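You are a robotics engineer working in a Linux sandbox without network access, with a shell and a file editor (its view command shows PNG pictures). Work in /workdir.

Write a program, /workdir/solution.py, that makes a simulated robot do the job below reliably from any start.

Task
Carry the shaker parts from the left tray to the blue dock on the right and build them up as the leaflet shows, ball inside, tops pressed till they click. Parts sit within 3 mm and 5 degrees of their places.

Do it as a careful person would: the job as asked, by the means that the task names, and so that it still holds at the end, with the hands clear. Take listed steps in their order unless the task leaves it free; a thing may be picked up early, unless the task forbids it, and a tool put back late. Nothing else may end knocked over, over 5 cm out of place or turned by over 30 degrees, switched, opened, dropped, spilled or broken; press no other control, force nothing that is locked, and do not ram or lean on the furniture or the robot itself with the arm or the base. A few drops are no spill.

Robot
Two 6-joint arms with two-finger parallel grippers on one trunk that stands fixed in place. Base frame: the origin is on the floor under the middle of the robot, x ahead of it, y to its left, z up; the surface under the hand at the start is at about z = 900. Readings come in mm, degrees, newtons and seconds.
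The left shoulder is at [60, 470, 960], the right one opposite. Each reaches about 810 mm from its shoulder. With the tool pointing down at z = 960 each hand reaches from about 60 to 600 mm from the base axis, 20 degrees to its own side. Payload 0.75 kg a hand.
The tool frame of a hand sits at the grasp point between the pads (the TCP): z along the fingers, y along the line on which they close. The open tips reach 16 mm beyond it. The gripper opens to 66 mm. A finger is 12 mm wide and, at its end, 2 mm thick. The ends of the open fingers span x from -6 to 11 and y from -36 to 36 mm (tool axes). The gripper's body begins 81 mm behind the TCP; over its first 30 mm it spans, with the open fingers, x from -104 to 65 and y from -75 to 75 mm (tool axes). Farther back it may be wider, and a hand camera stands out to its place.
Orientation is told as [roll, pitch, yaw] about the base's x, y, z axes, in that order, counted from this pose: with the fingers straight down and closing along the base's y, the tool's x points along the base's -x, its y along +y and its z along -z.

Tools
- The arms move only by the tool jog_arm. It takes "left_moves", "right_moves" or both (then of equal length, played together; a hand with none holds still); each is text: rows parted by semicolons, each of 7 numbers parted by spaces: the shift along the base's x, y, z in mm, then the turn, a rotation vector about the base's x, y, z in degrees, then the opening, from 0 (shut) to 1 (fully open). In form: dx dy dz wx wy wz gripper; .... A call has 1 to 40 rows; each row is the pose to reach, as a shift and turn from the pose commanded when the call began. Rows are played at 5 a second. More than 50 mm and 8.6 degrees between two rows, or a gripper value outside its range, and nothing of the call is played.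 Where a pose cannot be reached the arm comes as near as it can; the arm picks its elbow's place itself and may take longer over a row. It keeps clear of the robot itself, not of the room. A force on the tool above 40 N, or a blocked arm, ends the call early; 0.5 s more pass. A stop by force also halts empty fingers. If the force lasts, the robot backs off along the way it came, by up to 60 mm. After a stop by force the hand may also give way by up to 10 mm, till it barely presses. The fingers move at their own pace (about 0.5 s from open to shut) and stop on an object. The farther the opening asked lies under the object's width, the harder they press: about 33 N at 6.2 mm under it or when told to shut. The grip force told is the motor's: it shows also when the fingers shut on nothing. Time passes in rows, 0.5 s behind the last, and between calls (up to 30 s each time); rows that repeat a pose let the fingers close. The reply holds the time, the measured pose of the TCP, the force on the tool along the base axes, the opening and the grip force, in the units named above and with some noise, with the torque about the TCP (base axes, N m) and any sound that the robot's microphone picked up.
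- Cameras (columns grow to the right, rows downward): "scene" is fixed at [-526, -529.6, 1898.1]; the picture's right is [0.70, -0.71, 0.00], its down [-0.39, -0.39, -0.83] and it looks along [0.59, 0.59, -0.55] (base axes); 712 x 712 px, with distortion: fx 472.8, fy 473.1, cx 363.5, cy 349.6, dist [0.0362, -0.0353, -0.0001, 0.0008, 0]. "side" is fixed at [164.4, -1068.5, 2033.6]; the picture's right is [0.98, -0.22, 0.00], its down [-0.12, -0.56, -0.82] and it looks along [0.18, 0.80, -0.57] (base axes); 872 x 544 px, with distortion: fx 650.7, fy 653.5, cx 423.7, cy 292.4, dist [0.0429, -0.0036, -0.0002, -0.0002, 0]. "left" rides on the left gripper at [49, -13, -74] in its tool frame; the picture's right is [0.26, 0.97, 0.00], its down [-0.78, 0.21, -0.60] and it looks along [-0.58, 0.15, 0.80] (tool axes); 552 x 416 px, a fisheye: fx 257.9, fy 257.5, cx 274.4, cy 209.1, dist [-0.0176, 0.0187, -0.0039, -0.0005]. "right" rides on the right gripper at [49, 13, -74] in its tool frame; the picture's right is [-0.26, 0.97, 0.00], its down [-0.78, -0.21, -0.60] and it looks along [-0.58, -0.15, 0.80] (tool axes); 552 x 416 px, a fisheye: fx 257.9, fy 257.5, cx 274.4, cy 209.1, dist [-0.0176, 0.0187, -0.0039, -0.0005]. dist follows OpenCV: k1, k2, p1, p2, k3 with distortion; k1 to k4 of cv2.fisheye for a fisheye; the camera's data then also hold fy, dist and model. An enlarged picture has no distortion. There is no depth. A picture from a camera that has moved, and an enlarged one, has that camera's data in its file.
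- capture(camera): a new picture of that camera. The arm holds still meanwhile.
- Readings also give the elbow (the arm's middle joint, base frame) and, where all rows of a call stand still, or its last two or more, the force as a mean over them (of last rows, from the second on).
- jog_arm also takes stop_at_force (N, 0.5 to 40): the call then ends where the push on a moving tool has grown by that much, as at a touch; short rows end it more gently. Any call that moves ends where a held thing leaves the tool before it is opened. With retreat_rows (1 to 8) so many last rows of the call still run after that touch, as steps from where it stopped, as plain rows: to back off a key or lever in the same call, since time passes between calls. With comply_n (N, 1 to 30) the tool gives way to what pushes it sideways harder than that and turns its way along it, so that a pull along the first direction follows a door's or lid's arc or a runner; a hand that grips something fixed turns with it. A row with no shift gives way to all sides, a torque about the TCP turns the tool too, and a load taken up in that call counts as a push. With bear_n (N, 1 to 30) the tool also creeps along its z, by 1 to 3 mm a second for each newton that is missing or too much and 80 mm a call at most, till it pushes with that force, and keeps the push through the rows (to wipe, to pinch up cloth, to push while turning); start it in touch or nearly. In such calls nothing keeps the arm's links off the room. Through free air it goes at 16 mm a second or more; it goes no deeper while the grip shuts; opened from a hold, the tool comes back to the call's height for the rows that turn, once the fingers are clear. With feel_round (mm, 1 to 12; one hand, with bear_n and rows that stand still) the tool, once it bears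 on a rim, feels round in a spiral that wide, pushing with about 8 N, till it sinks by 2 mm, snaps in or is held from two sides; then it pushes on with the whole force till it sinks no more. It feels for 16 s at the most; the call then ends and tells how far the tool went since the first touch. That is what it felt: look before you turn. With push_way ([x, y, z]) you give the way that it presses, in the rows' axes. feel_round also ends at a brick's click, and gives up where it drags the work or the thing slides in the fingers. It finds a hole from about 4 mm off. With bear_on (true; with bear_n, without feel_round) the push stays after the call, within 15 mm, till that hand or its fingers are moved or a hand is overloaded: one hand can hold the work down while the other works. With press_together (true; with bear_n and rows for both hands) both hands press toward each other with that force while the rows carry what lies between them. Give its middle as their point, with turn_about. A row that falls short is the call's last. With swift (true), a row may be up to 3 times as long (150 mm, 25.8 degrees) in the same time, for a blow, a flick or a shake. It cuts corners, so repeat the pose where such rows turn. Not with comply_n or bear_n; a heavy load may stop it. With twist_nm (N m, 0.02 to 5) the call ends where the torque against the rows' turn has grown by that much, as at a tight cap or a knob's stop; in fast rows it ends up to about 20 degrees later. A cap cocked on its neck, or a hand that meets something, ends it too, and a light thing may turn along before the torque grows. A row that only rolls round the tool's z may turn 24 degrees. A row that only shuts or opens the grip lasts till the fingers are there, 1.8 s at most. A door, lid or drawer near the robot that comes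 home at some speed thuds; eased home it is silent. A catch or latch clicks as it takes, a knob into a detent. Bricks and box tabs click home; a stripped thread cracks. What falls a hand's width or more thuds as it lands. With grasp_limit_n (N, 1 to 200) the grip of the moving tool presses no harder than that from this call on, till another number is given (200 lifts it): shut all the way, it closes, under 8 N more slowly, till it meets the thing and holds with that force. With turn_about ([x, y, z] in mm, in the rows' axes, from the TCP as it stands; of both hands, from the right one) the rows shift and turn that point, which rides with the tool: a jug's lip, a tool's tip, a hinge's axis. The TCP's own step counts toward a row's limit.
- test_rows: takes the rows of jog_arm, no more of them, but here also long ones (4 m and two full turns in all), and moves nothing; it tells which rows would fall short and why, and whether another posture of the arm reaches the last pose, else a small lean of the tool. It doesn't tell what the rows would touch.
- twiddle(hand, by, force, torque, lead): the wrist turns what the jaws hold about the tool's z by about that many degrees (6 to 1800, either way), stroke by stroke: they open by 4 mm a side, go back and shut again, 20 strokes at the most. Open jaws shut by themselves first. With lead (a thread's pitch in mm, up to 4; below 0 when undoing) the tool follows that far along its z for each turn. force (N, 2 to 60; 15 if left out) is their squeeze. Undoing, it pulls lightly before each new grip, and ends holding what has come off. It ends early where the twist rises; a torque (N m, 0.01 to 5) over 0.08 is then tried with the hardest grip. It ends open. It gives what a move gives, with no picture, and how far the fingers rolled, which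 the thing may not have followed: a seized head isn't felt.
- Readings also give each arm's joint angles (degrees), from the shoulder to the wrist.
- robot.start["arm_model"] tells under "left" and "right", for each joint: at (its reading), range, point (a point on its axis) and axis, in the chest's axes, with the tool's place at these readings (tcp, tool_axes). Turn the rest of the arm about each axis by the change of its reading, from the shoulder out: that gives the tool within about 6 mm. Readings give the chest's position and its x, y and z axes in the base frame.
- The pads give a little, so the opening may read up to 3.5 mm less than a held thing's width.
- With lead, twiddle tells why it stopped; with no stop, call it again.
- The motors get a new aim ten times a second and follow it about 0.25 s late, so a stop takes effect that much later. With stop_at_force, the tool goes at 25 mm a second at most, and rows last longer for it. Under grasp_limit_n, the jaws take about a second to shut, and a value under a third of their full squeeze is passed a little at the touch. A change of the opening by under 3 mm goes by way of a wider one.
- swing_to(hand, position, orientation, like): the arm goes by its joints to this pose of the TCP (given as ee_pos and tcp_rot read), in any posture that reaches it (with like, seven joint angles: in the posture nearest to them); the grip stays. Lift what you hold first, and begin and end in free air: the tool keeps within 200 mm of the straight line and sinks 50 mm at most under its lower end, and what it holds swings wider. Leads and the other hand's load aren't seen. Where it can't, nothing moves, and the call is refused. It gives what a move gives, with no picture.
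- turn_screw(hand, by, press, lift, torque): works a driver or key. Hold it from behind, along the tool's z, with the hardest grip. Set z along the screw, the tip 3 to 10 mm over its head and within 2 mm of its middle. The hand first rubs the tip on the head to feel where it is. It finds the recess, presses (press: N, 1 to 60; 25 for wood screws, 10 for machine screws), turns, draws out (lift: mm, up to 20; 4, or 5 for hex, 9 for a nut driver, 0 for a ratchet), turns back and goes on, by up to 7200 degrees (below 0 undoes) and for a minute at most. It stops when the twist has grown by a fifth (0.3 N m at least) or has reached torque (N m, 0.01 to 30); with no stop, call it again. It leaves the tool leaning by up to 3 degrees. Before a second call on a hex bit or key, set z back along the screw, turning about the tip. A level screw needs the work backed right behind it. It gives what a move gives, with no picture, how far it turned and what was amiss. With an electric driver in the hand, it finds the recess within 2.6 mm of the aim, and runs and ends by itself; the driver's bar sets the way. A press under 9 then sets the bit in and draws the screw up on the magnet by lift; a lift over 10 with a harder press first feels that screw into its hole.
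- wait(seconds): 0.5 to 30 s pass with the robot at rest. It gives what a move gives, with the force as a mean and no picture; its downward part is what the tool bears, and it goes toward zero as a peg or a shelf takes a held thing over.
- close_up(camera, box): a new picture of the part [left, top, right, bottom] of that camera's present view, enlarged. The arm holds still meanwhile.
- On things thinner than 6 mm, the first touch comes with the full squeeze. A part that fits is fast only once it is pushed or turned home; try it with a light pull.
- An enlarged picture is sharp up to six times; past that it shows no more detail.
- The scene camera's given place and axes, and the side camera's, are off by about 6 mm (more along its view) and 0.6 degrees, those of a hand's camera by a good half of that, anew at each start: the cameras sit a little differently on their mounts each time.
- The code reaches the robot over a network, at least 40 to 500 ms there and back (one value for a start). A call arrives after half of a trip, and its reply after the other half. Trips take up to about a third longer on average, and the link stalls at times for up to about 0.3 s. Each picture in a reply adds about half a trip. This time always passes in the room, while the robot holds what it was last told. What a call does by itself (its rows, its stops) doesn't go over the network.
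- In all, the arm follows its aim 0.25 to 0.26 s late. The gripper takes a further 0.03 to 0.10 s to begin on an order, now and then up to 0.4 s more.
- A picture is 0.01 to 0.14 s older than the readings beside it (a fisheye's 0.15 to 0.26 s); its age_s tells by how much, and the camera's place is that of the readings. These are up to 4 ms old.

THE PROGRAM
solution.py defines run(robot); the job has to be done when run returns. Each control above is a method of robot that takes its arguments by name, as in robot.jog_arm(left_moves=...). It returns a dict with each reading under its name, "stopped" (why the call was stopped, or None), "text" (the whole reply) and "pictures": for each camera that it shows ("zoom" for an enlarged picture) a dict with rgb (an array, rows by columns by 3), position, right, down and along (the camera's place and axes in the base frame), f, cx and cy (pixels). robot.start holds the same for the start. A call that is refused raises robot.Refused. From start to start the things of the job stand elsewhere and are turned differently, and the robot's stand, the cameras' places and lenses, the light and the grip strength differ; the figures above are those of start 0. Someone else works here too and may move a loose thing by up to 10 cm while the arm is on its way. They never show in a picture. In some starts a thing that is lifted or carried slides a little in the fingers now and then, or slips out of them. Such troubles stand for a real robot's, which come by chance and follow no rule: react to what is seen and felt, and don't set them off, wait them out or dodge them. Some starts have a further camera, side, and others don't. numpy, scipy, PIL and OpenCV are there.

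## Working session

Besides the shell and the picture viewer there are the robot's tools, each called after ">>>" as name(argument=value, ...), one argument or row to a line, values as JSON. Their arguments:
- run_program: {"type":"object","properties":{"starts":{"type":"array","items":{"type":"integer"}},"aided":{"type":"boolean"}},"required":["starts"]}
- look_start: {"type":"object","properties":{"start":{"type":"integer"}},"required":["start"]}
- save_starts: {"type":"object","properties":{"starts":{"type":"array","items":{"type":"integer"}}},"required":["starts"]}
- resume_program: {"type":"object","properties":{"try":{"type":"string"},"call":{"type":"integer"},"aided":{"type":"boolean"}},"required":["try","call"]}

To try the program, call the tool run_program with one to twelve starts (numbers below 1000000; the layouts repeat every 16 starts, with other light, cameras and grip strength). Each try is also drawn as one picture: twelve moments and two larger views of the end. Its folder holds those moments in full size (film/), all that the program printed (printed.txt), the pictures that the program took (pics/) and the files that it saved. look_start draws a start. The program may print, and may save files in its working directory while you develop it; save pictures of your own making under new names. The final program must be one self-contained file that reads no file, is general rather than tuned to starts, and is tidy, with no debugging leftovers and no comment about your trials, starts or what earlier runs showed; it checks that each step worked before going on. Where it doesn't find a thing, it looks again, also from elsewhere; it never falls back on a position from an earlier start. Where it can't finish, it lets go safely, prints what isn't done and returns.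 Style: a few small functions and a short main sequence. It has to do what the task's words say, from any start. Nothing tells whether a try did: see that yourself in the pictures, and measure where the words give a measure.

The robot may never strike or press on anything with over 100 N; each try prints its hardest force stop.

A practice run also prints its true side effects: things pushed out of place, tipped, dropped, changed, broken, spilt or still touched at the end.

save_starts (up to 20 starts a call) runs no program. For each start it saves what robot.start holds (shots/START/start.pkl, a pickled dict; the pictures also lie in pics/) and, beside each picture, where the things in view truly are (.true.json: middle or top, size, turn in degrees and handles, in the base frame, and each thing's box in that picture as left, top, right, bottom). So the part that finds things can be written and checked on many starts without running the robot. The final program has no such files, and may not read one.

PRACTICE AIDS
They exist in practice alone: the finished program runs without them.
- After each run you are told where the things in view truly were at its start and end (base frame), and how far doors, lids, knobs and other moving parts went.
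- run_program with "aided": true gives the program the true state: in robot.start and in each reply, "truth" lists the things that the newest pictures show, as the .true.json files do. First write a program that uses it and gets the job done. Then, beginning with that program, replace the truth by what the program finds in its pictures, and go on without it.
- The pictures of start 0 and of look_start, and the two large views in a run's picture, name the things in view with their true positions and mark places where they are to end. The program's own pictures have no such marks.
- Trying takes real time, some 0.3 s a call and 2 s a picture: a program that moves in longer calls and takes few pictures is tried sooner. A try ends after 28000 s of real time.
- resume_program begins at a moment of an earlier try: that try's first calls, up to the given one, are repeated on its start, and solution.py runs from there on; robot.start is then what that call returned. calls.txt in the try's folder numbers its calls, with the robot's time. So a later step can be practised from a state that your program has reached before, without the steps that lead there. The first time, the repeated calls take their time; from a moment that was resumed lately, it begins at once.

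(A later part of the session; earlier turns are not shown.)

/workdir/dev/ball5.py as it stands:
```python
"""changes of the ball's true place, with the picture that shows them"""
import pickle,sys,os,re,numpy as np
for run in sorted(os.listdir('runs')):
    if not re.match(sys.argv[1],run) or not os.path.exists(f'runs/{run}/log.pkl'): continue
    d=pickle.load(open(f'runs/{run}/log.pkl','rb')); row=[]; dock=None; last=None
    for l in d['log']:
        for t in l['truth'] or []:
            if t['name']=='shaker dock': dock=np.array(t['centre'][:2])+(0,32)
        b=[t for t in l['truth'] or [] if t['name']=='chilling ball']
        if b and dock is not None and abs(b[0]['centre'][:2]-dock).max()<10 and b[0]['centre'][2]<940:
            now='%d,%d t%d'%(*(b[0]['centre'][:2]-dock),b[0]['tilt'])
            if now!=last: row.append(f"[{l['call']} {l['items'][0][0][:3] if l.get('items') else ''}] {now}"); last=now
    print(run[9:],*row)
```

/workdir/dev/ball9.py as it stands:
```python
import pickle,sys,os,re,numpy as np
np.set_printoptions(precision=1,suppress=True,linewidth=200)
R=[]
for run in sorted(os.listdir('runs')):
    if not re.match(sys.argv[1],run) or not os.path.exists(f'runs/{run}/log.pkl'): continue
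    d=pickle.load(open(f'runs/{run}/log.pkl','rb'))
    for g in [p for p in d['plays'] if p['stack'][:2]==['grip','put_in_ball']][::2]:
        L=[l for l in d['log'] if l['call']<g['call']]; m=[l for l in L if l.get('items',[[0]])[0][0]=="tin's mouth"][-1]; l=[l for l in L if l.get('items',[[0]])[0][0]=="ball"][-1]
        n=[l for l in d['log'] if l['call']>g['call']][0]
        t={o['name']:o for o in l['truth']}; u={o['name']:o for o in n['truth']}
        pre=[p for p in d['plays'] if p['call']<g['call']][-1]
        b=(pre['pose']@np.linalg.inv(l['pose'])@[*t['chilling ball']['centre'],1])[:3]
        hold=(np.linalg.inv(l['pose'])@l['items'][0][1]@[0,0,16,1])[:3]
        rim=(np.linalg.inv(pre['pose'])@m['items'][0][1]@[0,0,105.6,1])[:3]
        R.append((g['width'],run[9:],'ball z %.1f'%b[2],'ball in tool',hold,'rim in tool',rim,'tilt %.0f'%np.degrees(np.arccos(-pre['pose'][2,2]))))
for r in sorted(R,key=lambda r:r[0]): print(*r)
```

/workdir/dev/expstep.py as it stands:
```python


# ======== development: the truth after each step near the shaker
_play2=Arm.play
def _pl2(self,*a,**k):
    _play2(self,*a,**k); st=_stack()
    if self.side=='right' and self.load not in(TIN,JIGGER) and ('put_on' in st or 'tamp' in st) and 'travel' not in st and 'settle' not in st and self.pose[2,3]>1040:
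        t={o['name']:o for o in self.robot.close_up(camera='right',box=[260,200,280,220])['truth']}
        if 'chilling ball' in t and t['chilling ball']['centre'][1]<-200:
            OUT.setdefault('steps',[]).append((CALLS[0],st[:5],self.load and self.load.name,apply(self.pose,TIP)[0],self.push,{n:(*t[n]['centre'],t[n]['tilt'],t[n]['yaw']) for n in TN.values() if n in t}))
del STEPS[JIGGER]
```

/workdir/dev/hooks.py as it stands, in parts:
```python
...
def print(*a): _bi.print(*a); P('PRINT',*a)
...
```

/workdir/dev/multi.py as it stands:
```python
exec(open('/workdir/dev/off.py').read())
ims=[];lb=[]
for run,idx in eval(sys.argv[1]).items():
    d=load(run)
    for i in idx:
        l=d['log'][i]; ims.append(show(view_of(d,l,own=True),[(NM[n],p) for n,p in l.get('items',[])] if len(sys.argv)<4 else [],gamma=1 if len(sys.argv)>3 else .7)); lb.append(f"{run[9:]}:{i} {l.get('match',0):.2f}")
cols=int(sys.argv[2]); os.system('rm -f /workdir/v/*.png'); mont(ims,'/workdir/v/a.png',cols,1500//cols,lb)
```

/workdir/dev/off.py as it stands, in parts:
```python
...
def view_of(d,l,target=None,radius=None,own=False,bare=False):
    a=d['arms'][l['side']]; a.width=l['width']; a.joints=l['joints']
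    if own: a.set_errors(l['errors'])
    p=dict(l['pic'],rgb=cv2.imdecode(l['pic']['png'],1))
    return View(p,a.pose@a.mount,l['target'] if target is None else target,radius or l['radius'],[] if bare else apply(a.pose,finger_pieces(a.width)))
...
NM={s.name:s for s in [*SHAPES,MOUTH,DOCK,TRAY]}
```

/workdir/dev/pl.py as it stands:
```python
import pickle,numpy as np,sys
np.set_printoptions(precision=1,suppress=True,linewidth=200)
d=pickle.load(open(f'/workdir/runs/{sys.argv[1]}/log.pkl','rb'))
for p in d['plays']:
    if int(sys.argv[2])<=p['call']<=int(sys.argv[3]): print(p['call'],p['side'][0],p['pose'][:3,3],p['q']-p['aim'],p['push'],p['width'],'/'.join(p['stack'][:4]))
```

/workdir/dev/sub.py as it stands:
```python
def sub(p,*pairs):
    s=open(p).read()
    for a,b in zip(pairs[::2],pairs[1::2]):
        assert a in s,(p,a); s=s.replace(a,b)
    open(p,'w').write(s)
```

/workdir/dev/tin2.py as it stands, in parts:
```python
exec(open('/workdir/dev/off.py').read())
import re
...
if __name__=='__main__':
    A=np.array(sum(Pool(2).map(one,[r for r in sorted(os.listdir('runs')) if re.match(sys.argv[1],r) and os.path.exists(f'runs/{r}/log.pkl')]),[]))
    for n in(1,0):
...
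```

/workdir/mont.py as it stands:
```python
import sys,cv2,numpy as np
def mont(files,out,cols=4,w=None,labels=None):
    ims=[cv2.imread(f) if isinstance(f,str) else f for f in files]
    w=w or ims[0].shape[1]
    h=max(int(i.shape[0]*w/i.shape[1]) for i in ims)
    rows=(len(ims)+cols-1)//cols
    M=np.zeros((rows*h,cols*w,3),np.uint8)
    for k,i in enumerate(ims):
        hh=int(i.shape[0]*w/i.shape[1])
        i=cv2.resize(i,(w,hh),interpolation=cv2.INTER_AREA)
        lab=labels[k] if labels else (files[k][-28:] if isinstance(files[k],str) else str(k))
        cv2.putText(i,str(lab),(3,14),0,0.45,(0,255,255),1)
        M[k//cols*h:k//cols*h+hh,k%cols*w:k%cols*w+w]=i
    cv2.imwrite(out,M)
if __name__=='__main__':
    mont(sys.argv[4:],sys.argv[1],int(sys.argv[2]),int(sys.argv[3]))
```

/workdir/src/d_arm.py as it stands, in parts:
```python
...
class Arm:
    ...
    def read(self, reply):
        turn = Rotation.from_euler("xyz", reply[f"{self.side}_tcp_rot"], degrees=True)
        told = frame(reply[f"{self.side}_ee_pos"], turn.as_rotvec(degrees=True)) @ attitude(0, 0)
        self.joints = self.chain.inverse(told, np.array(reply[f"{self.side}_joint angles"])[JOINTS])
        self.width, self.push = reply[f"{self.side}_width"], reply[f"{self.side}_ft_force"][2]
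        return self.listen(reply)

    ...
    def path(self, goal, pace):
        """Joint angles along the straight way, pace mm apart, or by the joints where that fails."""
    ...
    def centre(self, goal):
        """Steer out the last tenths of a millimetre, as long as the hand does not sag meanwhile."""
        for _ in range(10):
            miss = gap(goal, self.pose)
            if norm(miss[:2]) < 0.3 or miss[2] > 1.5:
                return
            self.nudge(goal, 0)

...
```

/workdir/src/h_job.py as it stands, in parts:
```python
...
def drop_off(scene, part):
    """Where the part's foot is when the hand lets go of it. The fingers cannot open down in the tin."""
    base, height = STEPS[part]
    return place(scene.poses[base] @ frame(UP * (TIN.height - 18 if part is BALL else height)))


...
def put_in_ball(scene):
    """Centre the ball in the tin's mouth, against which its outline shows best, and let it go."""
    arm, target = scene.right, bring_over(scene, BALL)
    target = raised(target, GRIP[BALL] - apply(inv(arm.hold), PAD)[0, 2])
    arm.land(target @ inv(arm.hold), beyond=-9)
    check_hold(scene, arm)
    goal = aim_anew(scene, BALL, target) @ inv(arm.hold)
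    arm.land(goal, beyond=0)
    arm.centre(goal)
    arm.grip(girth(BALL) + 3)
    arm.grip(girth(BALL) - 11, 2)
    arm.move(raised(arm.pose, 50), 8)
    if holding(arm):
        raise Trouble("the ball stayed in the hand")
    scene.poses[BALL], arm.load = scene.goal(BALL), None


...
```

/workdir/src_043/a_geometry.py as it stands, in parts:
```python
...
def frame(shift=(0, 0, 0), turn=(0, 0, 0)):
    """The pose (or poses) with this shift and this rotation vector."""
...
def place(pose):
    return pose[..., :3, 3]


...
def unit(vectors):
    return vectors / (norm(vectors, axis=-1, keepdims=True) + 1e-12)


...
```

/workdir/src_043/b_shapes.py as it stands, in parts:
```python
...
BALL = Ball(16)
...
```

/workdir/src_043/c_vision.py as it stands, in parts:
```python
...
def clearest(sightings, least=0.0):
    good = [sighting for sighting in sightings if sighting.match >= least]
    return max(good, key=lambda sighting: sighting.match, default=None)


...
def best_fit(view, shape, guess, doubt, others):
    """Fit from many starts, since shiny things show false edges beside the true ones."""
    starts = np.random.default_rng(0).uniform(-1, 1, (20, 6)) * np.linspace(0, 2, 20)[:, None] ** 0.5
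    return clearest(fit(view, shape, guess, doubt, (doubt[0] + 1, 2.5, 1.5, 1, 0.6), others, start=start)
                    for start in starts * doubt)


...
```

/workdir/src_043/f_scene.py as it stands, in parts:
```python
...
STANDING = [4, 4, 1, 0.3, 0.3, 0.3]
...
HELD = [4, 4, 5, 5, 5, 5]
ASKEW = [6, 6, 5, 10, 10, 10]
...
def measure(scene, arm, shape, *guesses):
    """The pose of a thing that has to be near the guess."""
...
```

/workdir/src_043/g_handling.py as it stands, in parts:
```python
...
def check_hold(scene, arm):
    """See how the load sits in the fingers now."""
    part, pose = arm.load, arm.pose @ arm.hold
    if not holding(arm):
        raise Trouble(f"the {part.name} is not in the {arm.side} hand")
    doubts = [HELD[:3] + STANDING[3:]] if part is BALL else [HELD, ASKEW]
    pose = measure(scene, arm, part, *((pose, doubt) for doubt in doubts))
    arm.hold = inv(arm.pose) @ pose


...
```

```bash
cd /workdir && cat > dev/steps.py <<'E'
import pickle,sys,numpy as np
for run in sys.argv[1:]:
    d=pickle.load(open(f'runs/{run}/log.pkl','rb')); print('==',run); last=None; prev=None
    for c,st,load,tip,F,t in d['steps']:
        o=np.array(t['shaker tin'][:2]).round(-1) if last is None else o
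        b=t['chilling ball']
        f=lambda n:'%d,%d,%d t%d y%d'%(*(t[n][:2]-o),*t[n][2:]) if n in t and t[n][1]<-200 else ''
        if b!=last: print(c,st[1][:5] if st[0]=='nudge' else st[0][:5],(load or '-')[:3],'d%.1f,%.1f,%.1f'%tuple(tip-(tip if prev is None else prev)),'F%.0f'%F,'B',f('chilling ball'),'T',f('shaker tin'),'S',f('strainer top'),'C',f('shaker cap'))
        last=b; prev=tip
E
python dev/steps.py 048_start9608 048_start9611 048_start7210 | sed 's/,936//; s/,969//'; python dev/ball5.py 048; python dev/ball9.py 048
```

```text
== 048_start9608
7201 [269 bal] 1,0 t2 [372 str] 1,0 t4 [406 str] 2,0 t6 [498 cap] 3,0 t7 [525 cap] 2,0 t7
7210 [314 bal] 0,0 t3 [408 str] 3,1 t8 [533 cap] 4,1 t9 [568 cap] 4,0 t9
8088 [251 bal] 1,0 t2 [344 str] 2,0 t2 [473 cap] 2,0 t3
9608 [293 bal] -4,0 t2 [383 str] -3,0 t2
9609 [315 bal] 0,0 t1 [438 str] 1,0 t1 [567 cap] 0,0 t1
9611 [264 bal] 3,-1 t6 [358 str] 3,-1 t7 [514 cap] 3,-1 t8
32.7 9611 ball z 1018.1 ball in tool [ 2.7  0.1 10. ] rim in tool [ 2.5 -0.   7.6] tilt 0
34.2 9608 ball z 1022.8 ball in tool [-1.4 -0.8 14.5] rim in tool [-1.7 -0.9 11.2] tilt 1
34.3 8088 ball z 1013.4 ball in tool [ 4.4  0.1 13.6] rim in tool [ 4.2 -0.   5.8] tilt 0
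34.5 7210 ball z 1015.9 ball in tool [ 2.4 -0.1 11.8] rim in tool [2.  0.4 6.7] tilt 7
34.9 7201 ball z 1017.6 ball in tool [ 3.8  0.5 12.2] rim in tool [3.2 0.2 8.8] tilt 11
34.9 9609 ball z 1017.9 ball in tool [ 4.7  0.2 12.4] rim in tool [ 4.2 -0.1  9.7] tilt 10Traceback (most recent call last):
  File "/workdir/dev/steps.py", line 4, in <module>
    for c,st,load,tip,F,t in d['steps']:
                             ~^^^^^^^^^
KeyError: 'steps'
```

```bash
cd /workdir && python dev/pl.py 048_start9611 252 260 && cat > solution.py <<'E'
def run(robot):
    def G(dz,*w):
        s=robot.jog_arm(right_moves='; '.join(f'0 0 {dz} 0 0 0 {x/66:.3f}' for x in w)); return s['right_ee_pos'],s['right_width'],s['right_gripper_force']
    print(G(0,34,34))
    for k in range(7):
        print(G(0,36,38,40,42,44,46,48,50,50,50))
        G(0,30,30); G(2.5,30,30)
E
```

```text
252 r [ 374.7 -285.  1039.1] [ 0.1  0.2 -0.3 -0.1  0.8 -0.1] 1.9 30.4 nudge/land/put_in_ball/install
253 r [ 374.9 -284.9 1037.1] [ 0.1  0.1 -0.2 -0.1  0.6 -0.1] 2.3 30.4 nudge/land/put_in_ball/install
254 r [ 375.  -284.8 1035.7] [ 0.1  0.1 -0.1 -0.1  0.5 -0.1] 1.9 30.4 nudge/land/put_in_ball/install
255 r [ 375.2 -284.5 1034. ] [ 0.2  0.2 -0.2 -0.1  0.5 -0.1] 1.9 30.4 nudge/land/put_in_ball/install
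256 r [ 374.6 -285.  1031.6] [ 0.2  0.2 -0.  -0.1  0.4 -0.1] 1.9 30.4 nudge/land/put_in_ball/install
257 r [ 374.6 -285.  1029.6] [ 0.2  0.1  0.1 -0.1  0.2 -0.1] 3.0 30.4 nudge/land/put_in_ball/install
258 r [ 375.3 -285.5 1028.2] [ 0.   0.1  0.4 -0.1 -0.2 -0.2] 2.4 32.7 grip/put_in_ball/install/persist
259 r [ 375.3 -285.6 1028.1] [ 0.1  0.2  0.3 -0.3 -0.1 -0.1] -0.5 20.7 grip/put_in_ball/install/persist
260 r [ 376.3 -285.7 1074.7] [-0.   0.   0.8 -0.2 -0.2 -0.2] -3.9 20.7 follow/move/put_in_ball/install
```

>>> resume_program(
  try="043_start9607",
  call=326,
)

```text
start 9607: the program ran to its end; ended at 594 s after 22 calls; force stops 0; side effects: none; picture: runs/049_start9607/film.png
truly, at the start (base frame, mm): shaker tin middle [442.0, 135.0, 957.0], turned 178.0 degrees; chilling ball middle [566.0, 285.0, 916.0], turned -116.0 degrees; copper jigger middle [379.0, 320.0, 939.0], turned -178.0 degrees; strainer top middle [355.0, 150.0, 930.0], turned -91.0 degrees; shaker cap middle [532.0, 179.0, 911.0], turned 161.0 degrees; drying tray middle [392.0, 240.0, 906.0], turned -91.0 degrees; plastic cup middle [400.0, 460.0, 944.0], turned -90.0 degrees; lane three send button middle [607.0, -80.0, 902.0], slid to -0.0 (shut 0.0, open 2.0); plastic cup middle [510.0, 460.0, 944.0], turned 10.0 degrees; lane two send button middle [621.0, 152.0, 902.0], slid to -0.0 (shut 0.0, open 2.0); plastic cup middle [360.0, 560.0, 944.0], turned 60.0 degrees; shaker dock middle [420.0, -420.0, 920.0], turned -90.0 degrees
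truly, at the end (base frame, mm): shaker tin middle [420.0, -387.0, 969.0], turned 111.0 degrees; chilling ball middle [420.0, -387.0, 936.0], turned 138.0 degrees; copper jigger middle [379.0, 320.0, 939.0], turned -178.0 degrees; strainer top middle [355.0, 150.0, 930.0], turned -91.0 degrees; shaker cap middle [532.0, 179.0, 911.0], turned 161.0 degrees; shaker dock middle [420.0, -420.0, 920.0], turned -90.0 degrees; lane four send button middle [611.0, -311.0, 902.0], slid to -0.0 (shut 0.0, open 2.0); lane five send button middle [629.0, -544.0, 902.0], slid to -0.0 (shut 0.0, open 2.0); plastic cup middle [400.0, 460.0, 944.0], turned -90.0 degrees; plastic cup middle [360.0, 560.0, 944.0], turned 60.0 degrees; plastic cup middle [470.0, 550.0, 944.0], turned -40.0 degrees; leaflet middle [744.0, -185.0, 1033.0], turned -92.0 degrees; plastic cup middle [510.0, 460.0, 944.0], turned 10.0 degrees; lane three send button middle [607.0, -80.0, 902.0], slid to -0.0 (shut 0.0, open 2.0); drying tray middle [392.0, 240.0, 906.0], turned -91.0 degrees; tall glass middle [400.0, 690.0, 975.0], turned -90.0 degrees
truly, parts that move: lane three send button slides from 0 (shut) to 2 (open) mm: -0 at the start, -0 to -0 on the way, -0 at the end; lane two send button slides from 0 (shut) to 2 (open) mm: -0 at the start, -0 to -0 on the way, -0 at the end; lane four send button slides from 0 (shut) to 2 (open) mm: -0 at the start, -0 to -0 on the way, -0 at the end; lane five send button slides from 0 (shut) to 2 (open) mm: -0 at the start, -0 to -0 on the way, -0 at the end
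([422.4, -388.7, 1028.4], 33.7, 0.2)
([422.6, -388.6, 1028.3], 38.4, 0.1)
([422.3, -389.0, 1028.0], 38.4, 0.1)
([422.1, -388.7, 1029.2], 38.4, 0.2)
([421.7, -388.0, 1031.0], 40.9, 0.0)
([422.0, -387.9, 1033.0], 43.3, 0.0)
([422.1, -387.8, 1034.5], 44.1, 0.0)
([421.4, -388.4, 1035.4], 45.2, 0.1)
```

```bash
cd /workdir && cat > dev/ball10.py <<'E'
import pickle,sys,os,re,numpy as np
for run in sorted(os.listdir('runs')):
    if not re.match(sys.argv[1],run) or not os.path.exists(f'runs/{run}/log.pkl'): continue
    d=pickle.load(open(f'runs/{run}/log.pkl','rb'))
    idx=[i for i,l in enumerate(d['log']) if l['side']=='right' and 'check_hold' in l['stack'] and l.get('items',[[0]])[0][0]=='ball']
    if 'put_in_ball' not in d['log'][idx[-1]]['stack'] or 'bring_over' in d['log'][idx[-1]]['stack']: continue
    row=[]
    for i in idx[-3:]:
        l=d['log'][i]; h=(np.linalg.inv(l['pose'])@l['items'][0][1]@[0,0,16,1])[:3]; row.append('%4.1f %4.1f %4.1f (%.2f)'%(*h,l['match']))
    m=d['log'][idx[-1]+1]; t={o['name']:o for o in l['truth']}
    rim=(m['items'][0][1]@[0,0,105.6,1])[:3]; b=rim+np.subtract(t['chilling ball']['centre'],[*t['shaker tin']['centre'][:2],1021.4])
    print(run[:4]+run[9:],idx[-1],*row,'true %4.1f %4.1f %4.1f'%tuple((np.linalg.inv(l['pose'])@[*b,1])[:3]),sep='|')
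E
python dev/ball10.py '04[0148]'
```

```text
040_7201|78| 5.0  0.4 15.1 (0.98)| 5.1  0.5 15.1 (0.93)| 5.2  0.5 14.8 (0.98)|true  6.0  0.7 15.0
040_7210|75| 5.5 -0.1 14.9 (0.96)| 4.2 -0.3 16.5 (0.83)| 5.7 -0.1 14.5 (0.95)|true  6.2 -0.4 14.2
040_8015|81| 4.2  0.0 13.0 (0.96)| 2.7 -0.2 15.3 (0.87)| 4.5  0.1 12.6 (0.92)|true  4.2  0.0 12.6
040_8026|77| 2.8 -0.1 11.6 (0.97)| 1.2 -0.4 13.5 (0.82)| 3.1 -0.0 11.0 (0.92)|true  3.5  0.3 11.3
040_8030|77| 3.3 -0.2 11.3 (0.98)| 3.5 -0.1 10.9 (0.95)| 3.7 -0.1 10.8 (0.93)|true  3.9  0.2 11.5
040_8049|84| 3.9  0.2 11.9 (0.94)| 3.9  0.1 12.0 (0.94)| 4.1  0.2 11.4 (0.95)|true  4.7  0.4 11.9
040_8056|77| 2.9 -1.0 13.8 (0.87)| 2.7 -0.1 13.9 (0.87)| 3.9 -0.2 11.6 (0.97)|true  3.4  0.1 12.0
040_8062|77| 4.1 -0.2 12.8 (0.92)| 4.2 -0.2 12.6 (0.90)| 4.4 -0.1 12.3 (0.96)|true  4.5  0.1 13.2
040_8073|82| 2.9 -0.2 15.0 (0.98)| 3.2 -0.1 14.5 (0.97)| 3.3 -0.0 14.1 (0.94)|true  3.1  0.2 14.5
040_8088|88| 1.8 -0.8 15.2 (0.89)| 1.3 -0.0 15.5 (0.84)| 3.1  0.2 12.6 (0.85)|true  3.6  0.8 12.9
041_8003|85| 4.1 -0.3 13.9 (0.85)| 3.3 -0.2 14.3 (0.83)| 4.6 -0.0 12.5 (0.96)|true  5.3  0.5 10.5
041_8005|78| 4.5  0.1 14.7 (0.96)| 2.7 -0.6 17.3 (0.78)| 4.6  0.1 14.3 (0.95)|true  4.5 -0.0 14.5
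041_8013|90| 2.2 -0.3 11.7 (0.73)| 3.2  0.1  9.1 (0.97)| 3.2  0.1  9.0 (0.98)|true  3.7  0.5  9.5
041_8018|80| 3.0 -0.1 13.4 (0.92)| 1.9  0.0 14.9 (0.77)| 3.4  0.0 12.7 (0.93)|true  3.7  1.2 13.1
041_8028|172| 3.3  0.1 11.0 (0.98)| 2.4 -0.0 12.2 (0.69)| 3.7  0.2 10.4 (0.87)|true  3.9 -0.6 11.3
041_8032|85| 4.5 -0.0 11.3 (0.90)| 4.8  0.1 10.7 (0.92)| 4.8  0.1 10.5 (0.92)|true  4.8  0.6 10.9
041_8038|89| 3.1 -0.2 11.3 (0.96)| 2.0 -0.3 12.9 (0.89)|-0.1 -1.0 15.0 (0.69)|true  3.8 -0.5 11.5
041_8047|82| 2.2 -0.4 11.4 (0.78)| 1.5 -0.4 11.1 (0.89)| 3.4 -0.1  8.5 (0.93)|true  3.2 -0.7  8.8
041_8052|77| 4.0 -0.0 11.1 (0.98)| 4.2  0.0 10.7 (0.93)| 4.3  0.1 10.6 (0.95)|true  3.9  0.7 11.8
041_8054|85| 3.0 -1.0 14.2 (0.87)| 2.8 -0.2 14.7 (0.85)| 4.2 -0.2 12.4 (0.89)|true  3.7 -0.2 12.7
041_8097|91| 4.8  0.1 13.3 (0.96)| 3.3 -0.1 15.5 (0.67)| 5.1  0.2 12.5 (0.95)|true  5.5 -0.3 12.6
044_9607|74| 2.1 -0.2 11.1 (1.00)| 2.3 -0.1 10.9 (0.94)| 2.4 -0.0 10.8 (0.93)|true  3.4 -0.2 10.3
044_9608|85| 3.5 -0.9 15.5 (0.88)| 3.5  0.2 15.2 (0.88)| 4.8  0.1 13.0 (0.91)|true  5.0  0.8 13.5
044_9609|97| 2.6 -0.0 10.8 (0.94)| 3.0  0.1 10.0 (0.96)| 3.0  0.1  9.9 (1.00)|true  2.9  0.3 11.2
044_9611|80| 3.3 -0.4 14.1 (0.80)| 2.8 -0.0 15.0 (0.81)| 4.1 -0.1 12.9 (0.87)|true  4.6 -0.6 13.6
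048_7201|50| 3.7  0.4 12.3 (1.00)| 3.7  0.4 12.4 (0.92)| 3.8  0.5 12.2 (0.90)|true  4.3  0.0 12.6
048_7210|61| 2.1 -0.2 12.3 (0.98)| 0.7 -0.4 14.1 (0.83)| 2.4 -0.1 11.8 (0.94)|true  2.9 -0.5 12.2
048_8088|50| 3.9 -0.1 15.0 (0.91)| 2.9  0.1 16.2 (0.82)| 4.4  0.1 13.6 (0.87)|true  4.6 -0.3 13.8
048_9608|58| 1.1 -0.8 12.5 (0.84)| 0.8  0.2 12.5 (0.84)|-1.4 -0.8 14.5 (0.80)|true  2.5  0.8  9.9
048_9609|69| 4.3  0.0 13.5 (0.96)| 4.6  0.1 12.9 (0.92)| 4.7  0.2 12.4 (0.92)|true  4.6  0.5 13.2
048_9611|59| 2.2 -0.2 10.9 (0.89)| 1.1 -0.2 12.3 (0.83)| 2.7  0.1 10.0 (0.88)|true  2.8 -0.5 10.9
```

```bash
cd /workdir && python dev/multi.py "{'048_start9608':[56,57,58],'041_start8038':[87,88,89]}" 3
```

```text
(no output)
```

View /workdir/v/a.png

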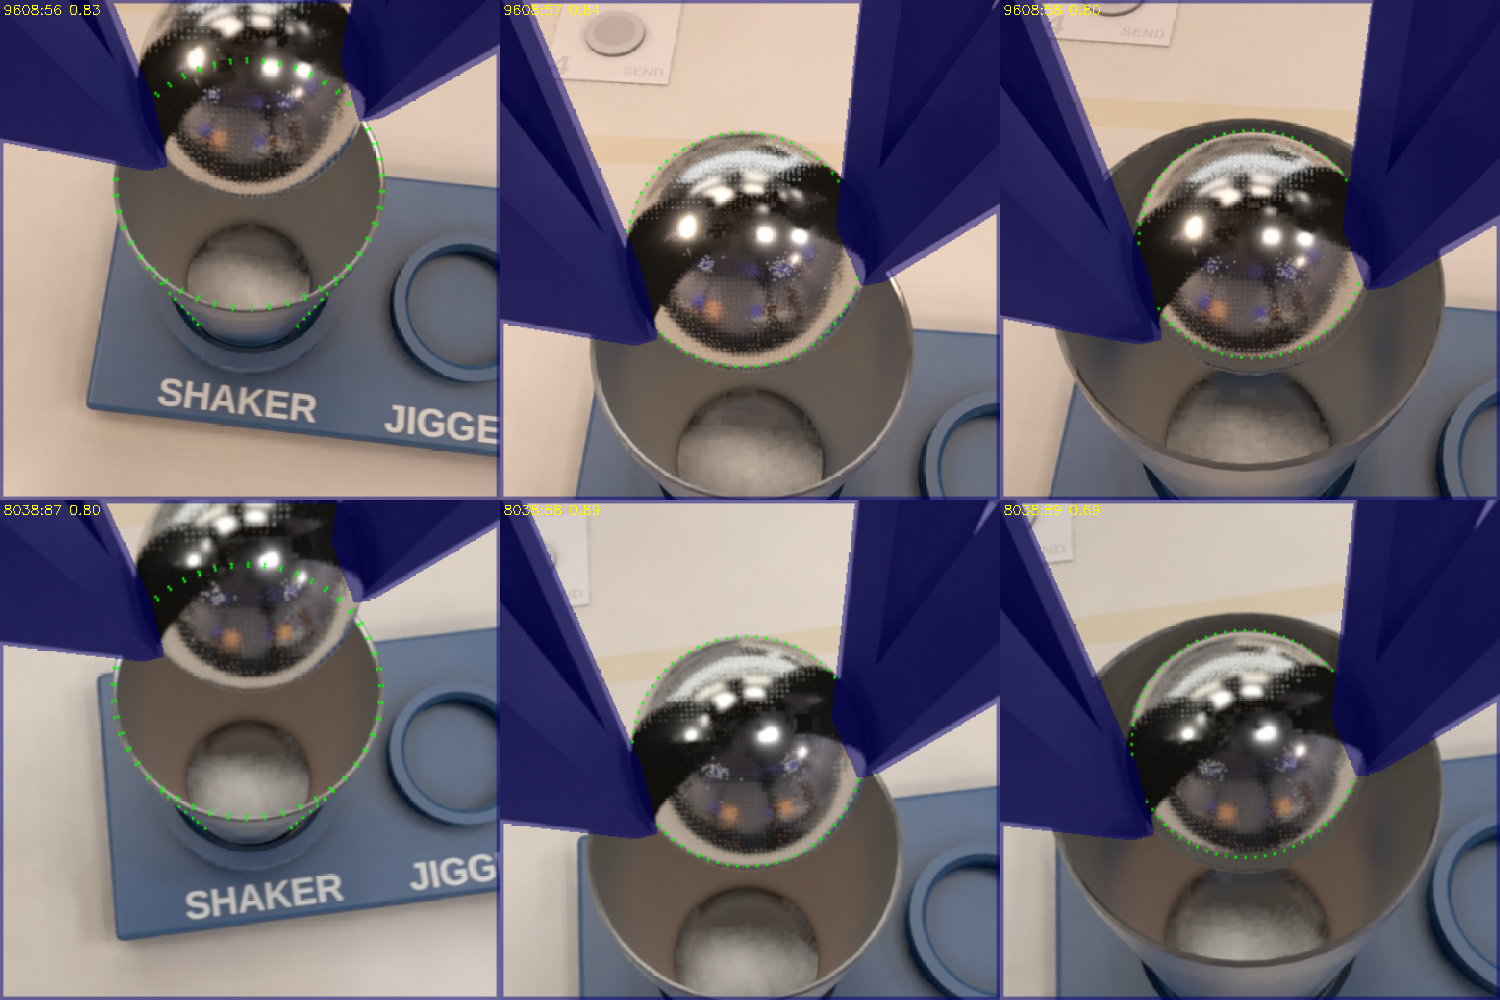

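```bash
cd /workdir && cat > dev/ball11.py <<'E'
exec(open('/workdir/dev/off.py').read())
import re
from multiprocessing import Pool
D=HELD[:3]+STANDING[3:]
def job(run):
    d=load(run); out=[]
    idx=[i for i,l in enumerate(d['log']) if l['side']=='right' and 'check_hold' in l['stack'] and l.get('items',[[0]])[0][0]=='ball']
    if 'put_in_ball' not in d['log'][idx[-1]]['stack'] or 'bring_over' in d['log'][idx[-1]]['stack']: return
    l=d['log'][idx[-1]]; m=d['log'][idx[-1]+1]; t={o['name']:o for o in l['truth']}
    rim=(m['items'][0][1]@[0,0,105.6,1])[:3]; b=rim+np.subtract(t['chilling ball']['centre'],[*t['shaker tin']['centre'][:2],1021.4]); true=(inv(l['pose'])@[*b,1])[:3]
    for i in idx[-3:]:
        l=d['log'][i]; v=view_of(d,l,own=True); g=l['guess']; to=unit(v.eye-BALL.centre(g)); o=[(NM[n],p) for n,p in l['others']]; row=[]
        for guess,doubt in [(g,D),(frame(4*to)@g,D),(frame(8*to)@g,D),(frame(6*to)@g,[2,2,2,.3,.3,.3])]:
            s=best_fit(v,BALL,guess,doubt,o); row.append([*(BALL.centre(inv(l['pose'])@s.pose)-true),s.match])
        out.append(row)
    return run,np.array(out)
R=[r for r in Pool(os.cpu_count()).map(job,[r for r in sorted(os.listdir('runs')) if re.match(sys.argv[1],r) and os.path.exists(f'runs/{r}/log.pkl')]) if r]
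A=np.array([r[1] for r in R])
for st in range(3):
    for k in range(A.shape[2]):
        e=A[:,st,k]; print(st,k,'mean',e.mean(0),'sd',e.std(0),'worst x',np.sort(e[:,0])[[0,1,2,-1]])
for r in R:
    if r[1][2,:,0].min()<-1.5: print(r[0],r[1][2].round(2).tolist())
E
python dev/ball11.py '04[0148]'
```

```text
0 0 mean [-0.74 -0.34  0.73  0.92] sd [0.45 0.64 1.05 0.07] worst x [-1.8  -1.49 -1.45  0.04]
0 1 mean [-0.46 -0.14  0.13  0.92] sd [0.38 0.49 0.7  0.06] worst x [-1.26 -1.17 -1.    0.43]
0 2 mean [ 0.22  0.1  -1.43  0.8 ] sd [1.29 0.71 2.87 0.24] worst x [-1.23 -1.03 -0.99  4.11]
0 3 mean [ 2.47  0.64 -4.36  0.37] sd [0.69 0.87 1.05 0.06] worst x [1.19 1.26 1.38 3.48]
1 0 mean [-1.19 -0.19  1.21  0.87] sd [0.79 0.43 1.35 0.07] worst x [-2.29 -2.22 -2.21  0.31]
1 1 mean [-0.78 -0.12  0.58  0.87] sd [0.66 0.47 1.16 0.06] worst x [-2.05 -1.92 -1.7   0.34]
1 2 mean [ 0.28  0.09 -1.49  0.74] sd [1.26 0.65 2.77 0.2 ] worst x [-1.03 -0.92 -0.58  4.85]
1 3 mean [ 0.94  0.36 -4.81  0.44] sd [0.91 0.59 1.38 0.04] worst x [-0.54 -0.42 -0.24  3.01]
2 0 mean [-0.44 -0.12 -0.06  0.92] sd [0.98 0.53 1.23 0.06] worst x [-3.9  -3.88 -0.99  0.54]
2 1 mean [-0.11 -0.02 -0.49  0.92] sd [0.38 0.47 0.58 0.05] worst x [-0.95 -0.83 -0.62  0.68]
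2 2 mean [ 0.1   0.07 -1.12  0.87] sd [0.59 0.48 1.69 0.12] worst x [-0.91 -0.8  -0.47  2.02]
2 3 mean [ 0.88  0.47 -3.57  0.68] sd [0.83 0.61 2.27 0.19] worst x [-0.32 -0.19 -0.11  3.48]
041_start8038 [[-3.9, -0.55, 3.52, 0.69], [-0.23, 0.48, -1.2, 0.96], [-0.2, 0.49, -1.26, 0.93], [-0.03, 0.48, -1.52, 0.89]]
048_start9608 [[-3.88, -1.54, 4.6, 0.8], [0.1, -0.51, -0.07, 0.87], [0.14, -0.49, -0.14, 0.86], [0.21, -0.47, -0.25, 0.88]]
```

```bash
cd /workdir && python - <<'E'
import sys; sys.path[:0]=['dev']
from sub import sub
sub('dev/ball11.py','''    for i in idx[-3:]:
''','''    H={}
    for i in idx[-3:]:
''','''        for guess,doubt in [(g,D),(frame(4*to)@g,D),(frame(8*to)@g,D),(frame(6*to)@g,[2,2,2,.3,.3,.3])]:
            s=best_fit(v,BALL,guess,doubt,o); row''','''        for k,(near,both) in enumerate([(3,0),(3,1),(4,0),(4,1)]):
            g=l['pose']@H[k] if k in H else l['guess']
            s=best_fit(v,BALL,frame(near*to)@g,D,o)
            if both: s=clearest([best_fit(v,BALL,g,D,o)],s.match+.06) or s
            H[k]=inv(l['pose'])@s.pose; row''')
E
python dev/ball11.py '04[0148]'
```

```text
0 0 mean [-0.51 -0.18  0.23  0.93] sd [0.41 0.54 0.77 0.06] worst x [-1.37 -1.27 -1.19  0.42]
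0 1 mean [-0.55 -0.22  0.33  0.93] sd [0.47 0.59 0.88 0.05] worst x [-1.8  -1.37 -1.27  0.42]
0 2 mean [-0.46 -0.14  0.13  0.92] sd [0.38 0.49 0.7  0.06] worst x [-1.26 -1.17 -1.    0.43]
0 3 mean [-0.5  -0.18  0.23  0.93] sd [0.45 0.54 0.82 0.05] worst x [-1.8  -1.26 -1.17  0.43]
1 0 mean [-0.76 -0.11  0.59  0.87] sd [0.68 0.45 1.12 0.06] worst x [-1.99 -1.95 -1.71  0.33]
1 1 mean [-0.77 -0.11  0.6   0.87] sd [0.69 0.45 1.13 0.06] worst x [-2.08 -1.95 -1.71  0.33]
1 2 mean [-0.71 -0.11  0.48  0.88] sd [0.65 0.48 1.08 0.06] worst x [-1.98 -1.92 -1.68  0.34]
1 3 mean [-0.72 -0.11  0.51  0.88] sd [0.65 0.48 1.1  0.06] worst x [-2.04 -1.92 -1.68  0.34]
2 0 mean [-0.12 -0.02 -0.47  0.93] sd [0.38 0.47 0.59 0.05] worst x [-0.96 -0.84 -0.67  0.67]
2 1 mean [-0.13 -0.03 -0.46  0.93] sd [0.38 0.47 0.59 0.04] worst x [-0.96 -0.84 -0.67  0.67]
2 2 mean [-0.11 -0.02 -0.5   0.92] sd [0.38 0.47 0.59 0.05] worst x [-0.94 -0.83 -0.64  0.69]
2 3 mean [-0.12 -0.02 -0.49  0.92] sd [0.38 0.46 0.59 0.04] worst x [-0.94 -0.83 -0.64  0.66]
```

```bash
cd /workdir && python - <<'E'
import sys; sys.path[:0]=['dev']
from sub import sub
sub('src/h_job.py','TIN.height - 18','TIN.height - 15','beyond=-9)','beyond=-6)')
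sub('src/g_handling.py','''    doubts = [HELD[:3] + STANDING[3:]] if part is BALL else [HELD, ASKEW]
    pose = measure(scene, arm, part, *((pose, doubt) for doubt in doubts))
    arm.hold = inv(arm.pose) @ pose
''','''    guesses = [(pose, HELD), (pose, ASKEW)]
    if part is BALL:    # close in from outside, or the outline is caught by reflections
        nearer = frame(4 * unit(place(arm.pose @ arm.mount) - BALL.centre(pose))) @ pose
        guesses = [(guess, HELD[:3] + STANDING[3:]) for guess in (nearer, pose)]
    pose = measure(scene, arm, part, *guesses)
    arm.hold = inv(arm.pose) @ pose
''')
sub('dev/expstep.py','[260,200,280,220]','[176,28,376,308]')
E
bash dev/build.sh fast dev/expstep.py
```

```text
(no output)
```

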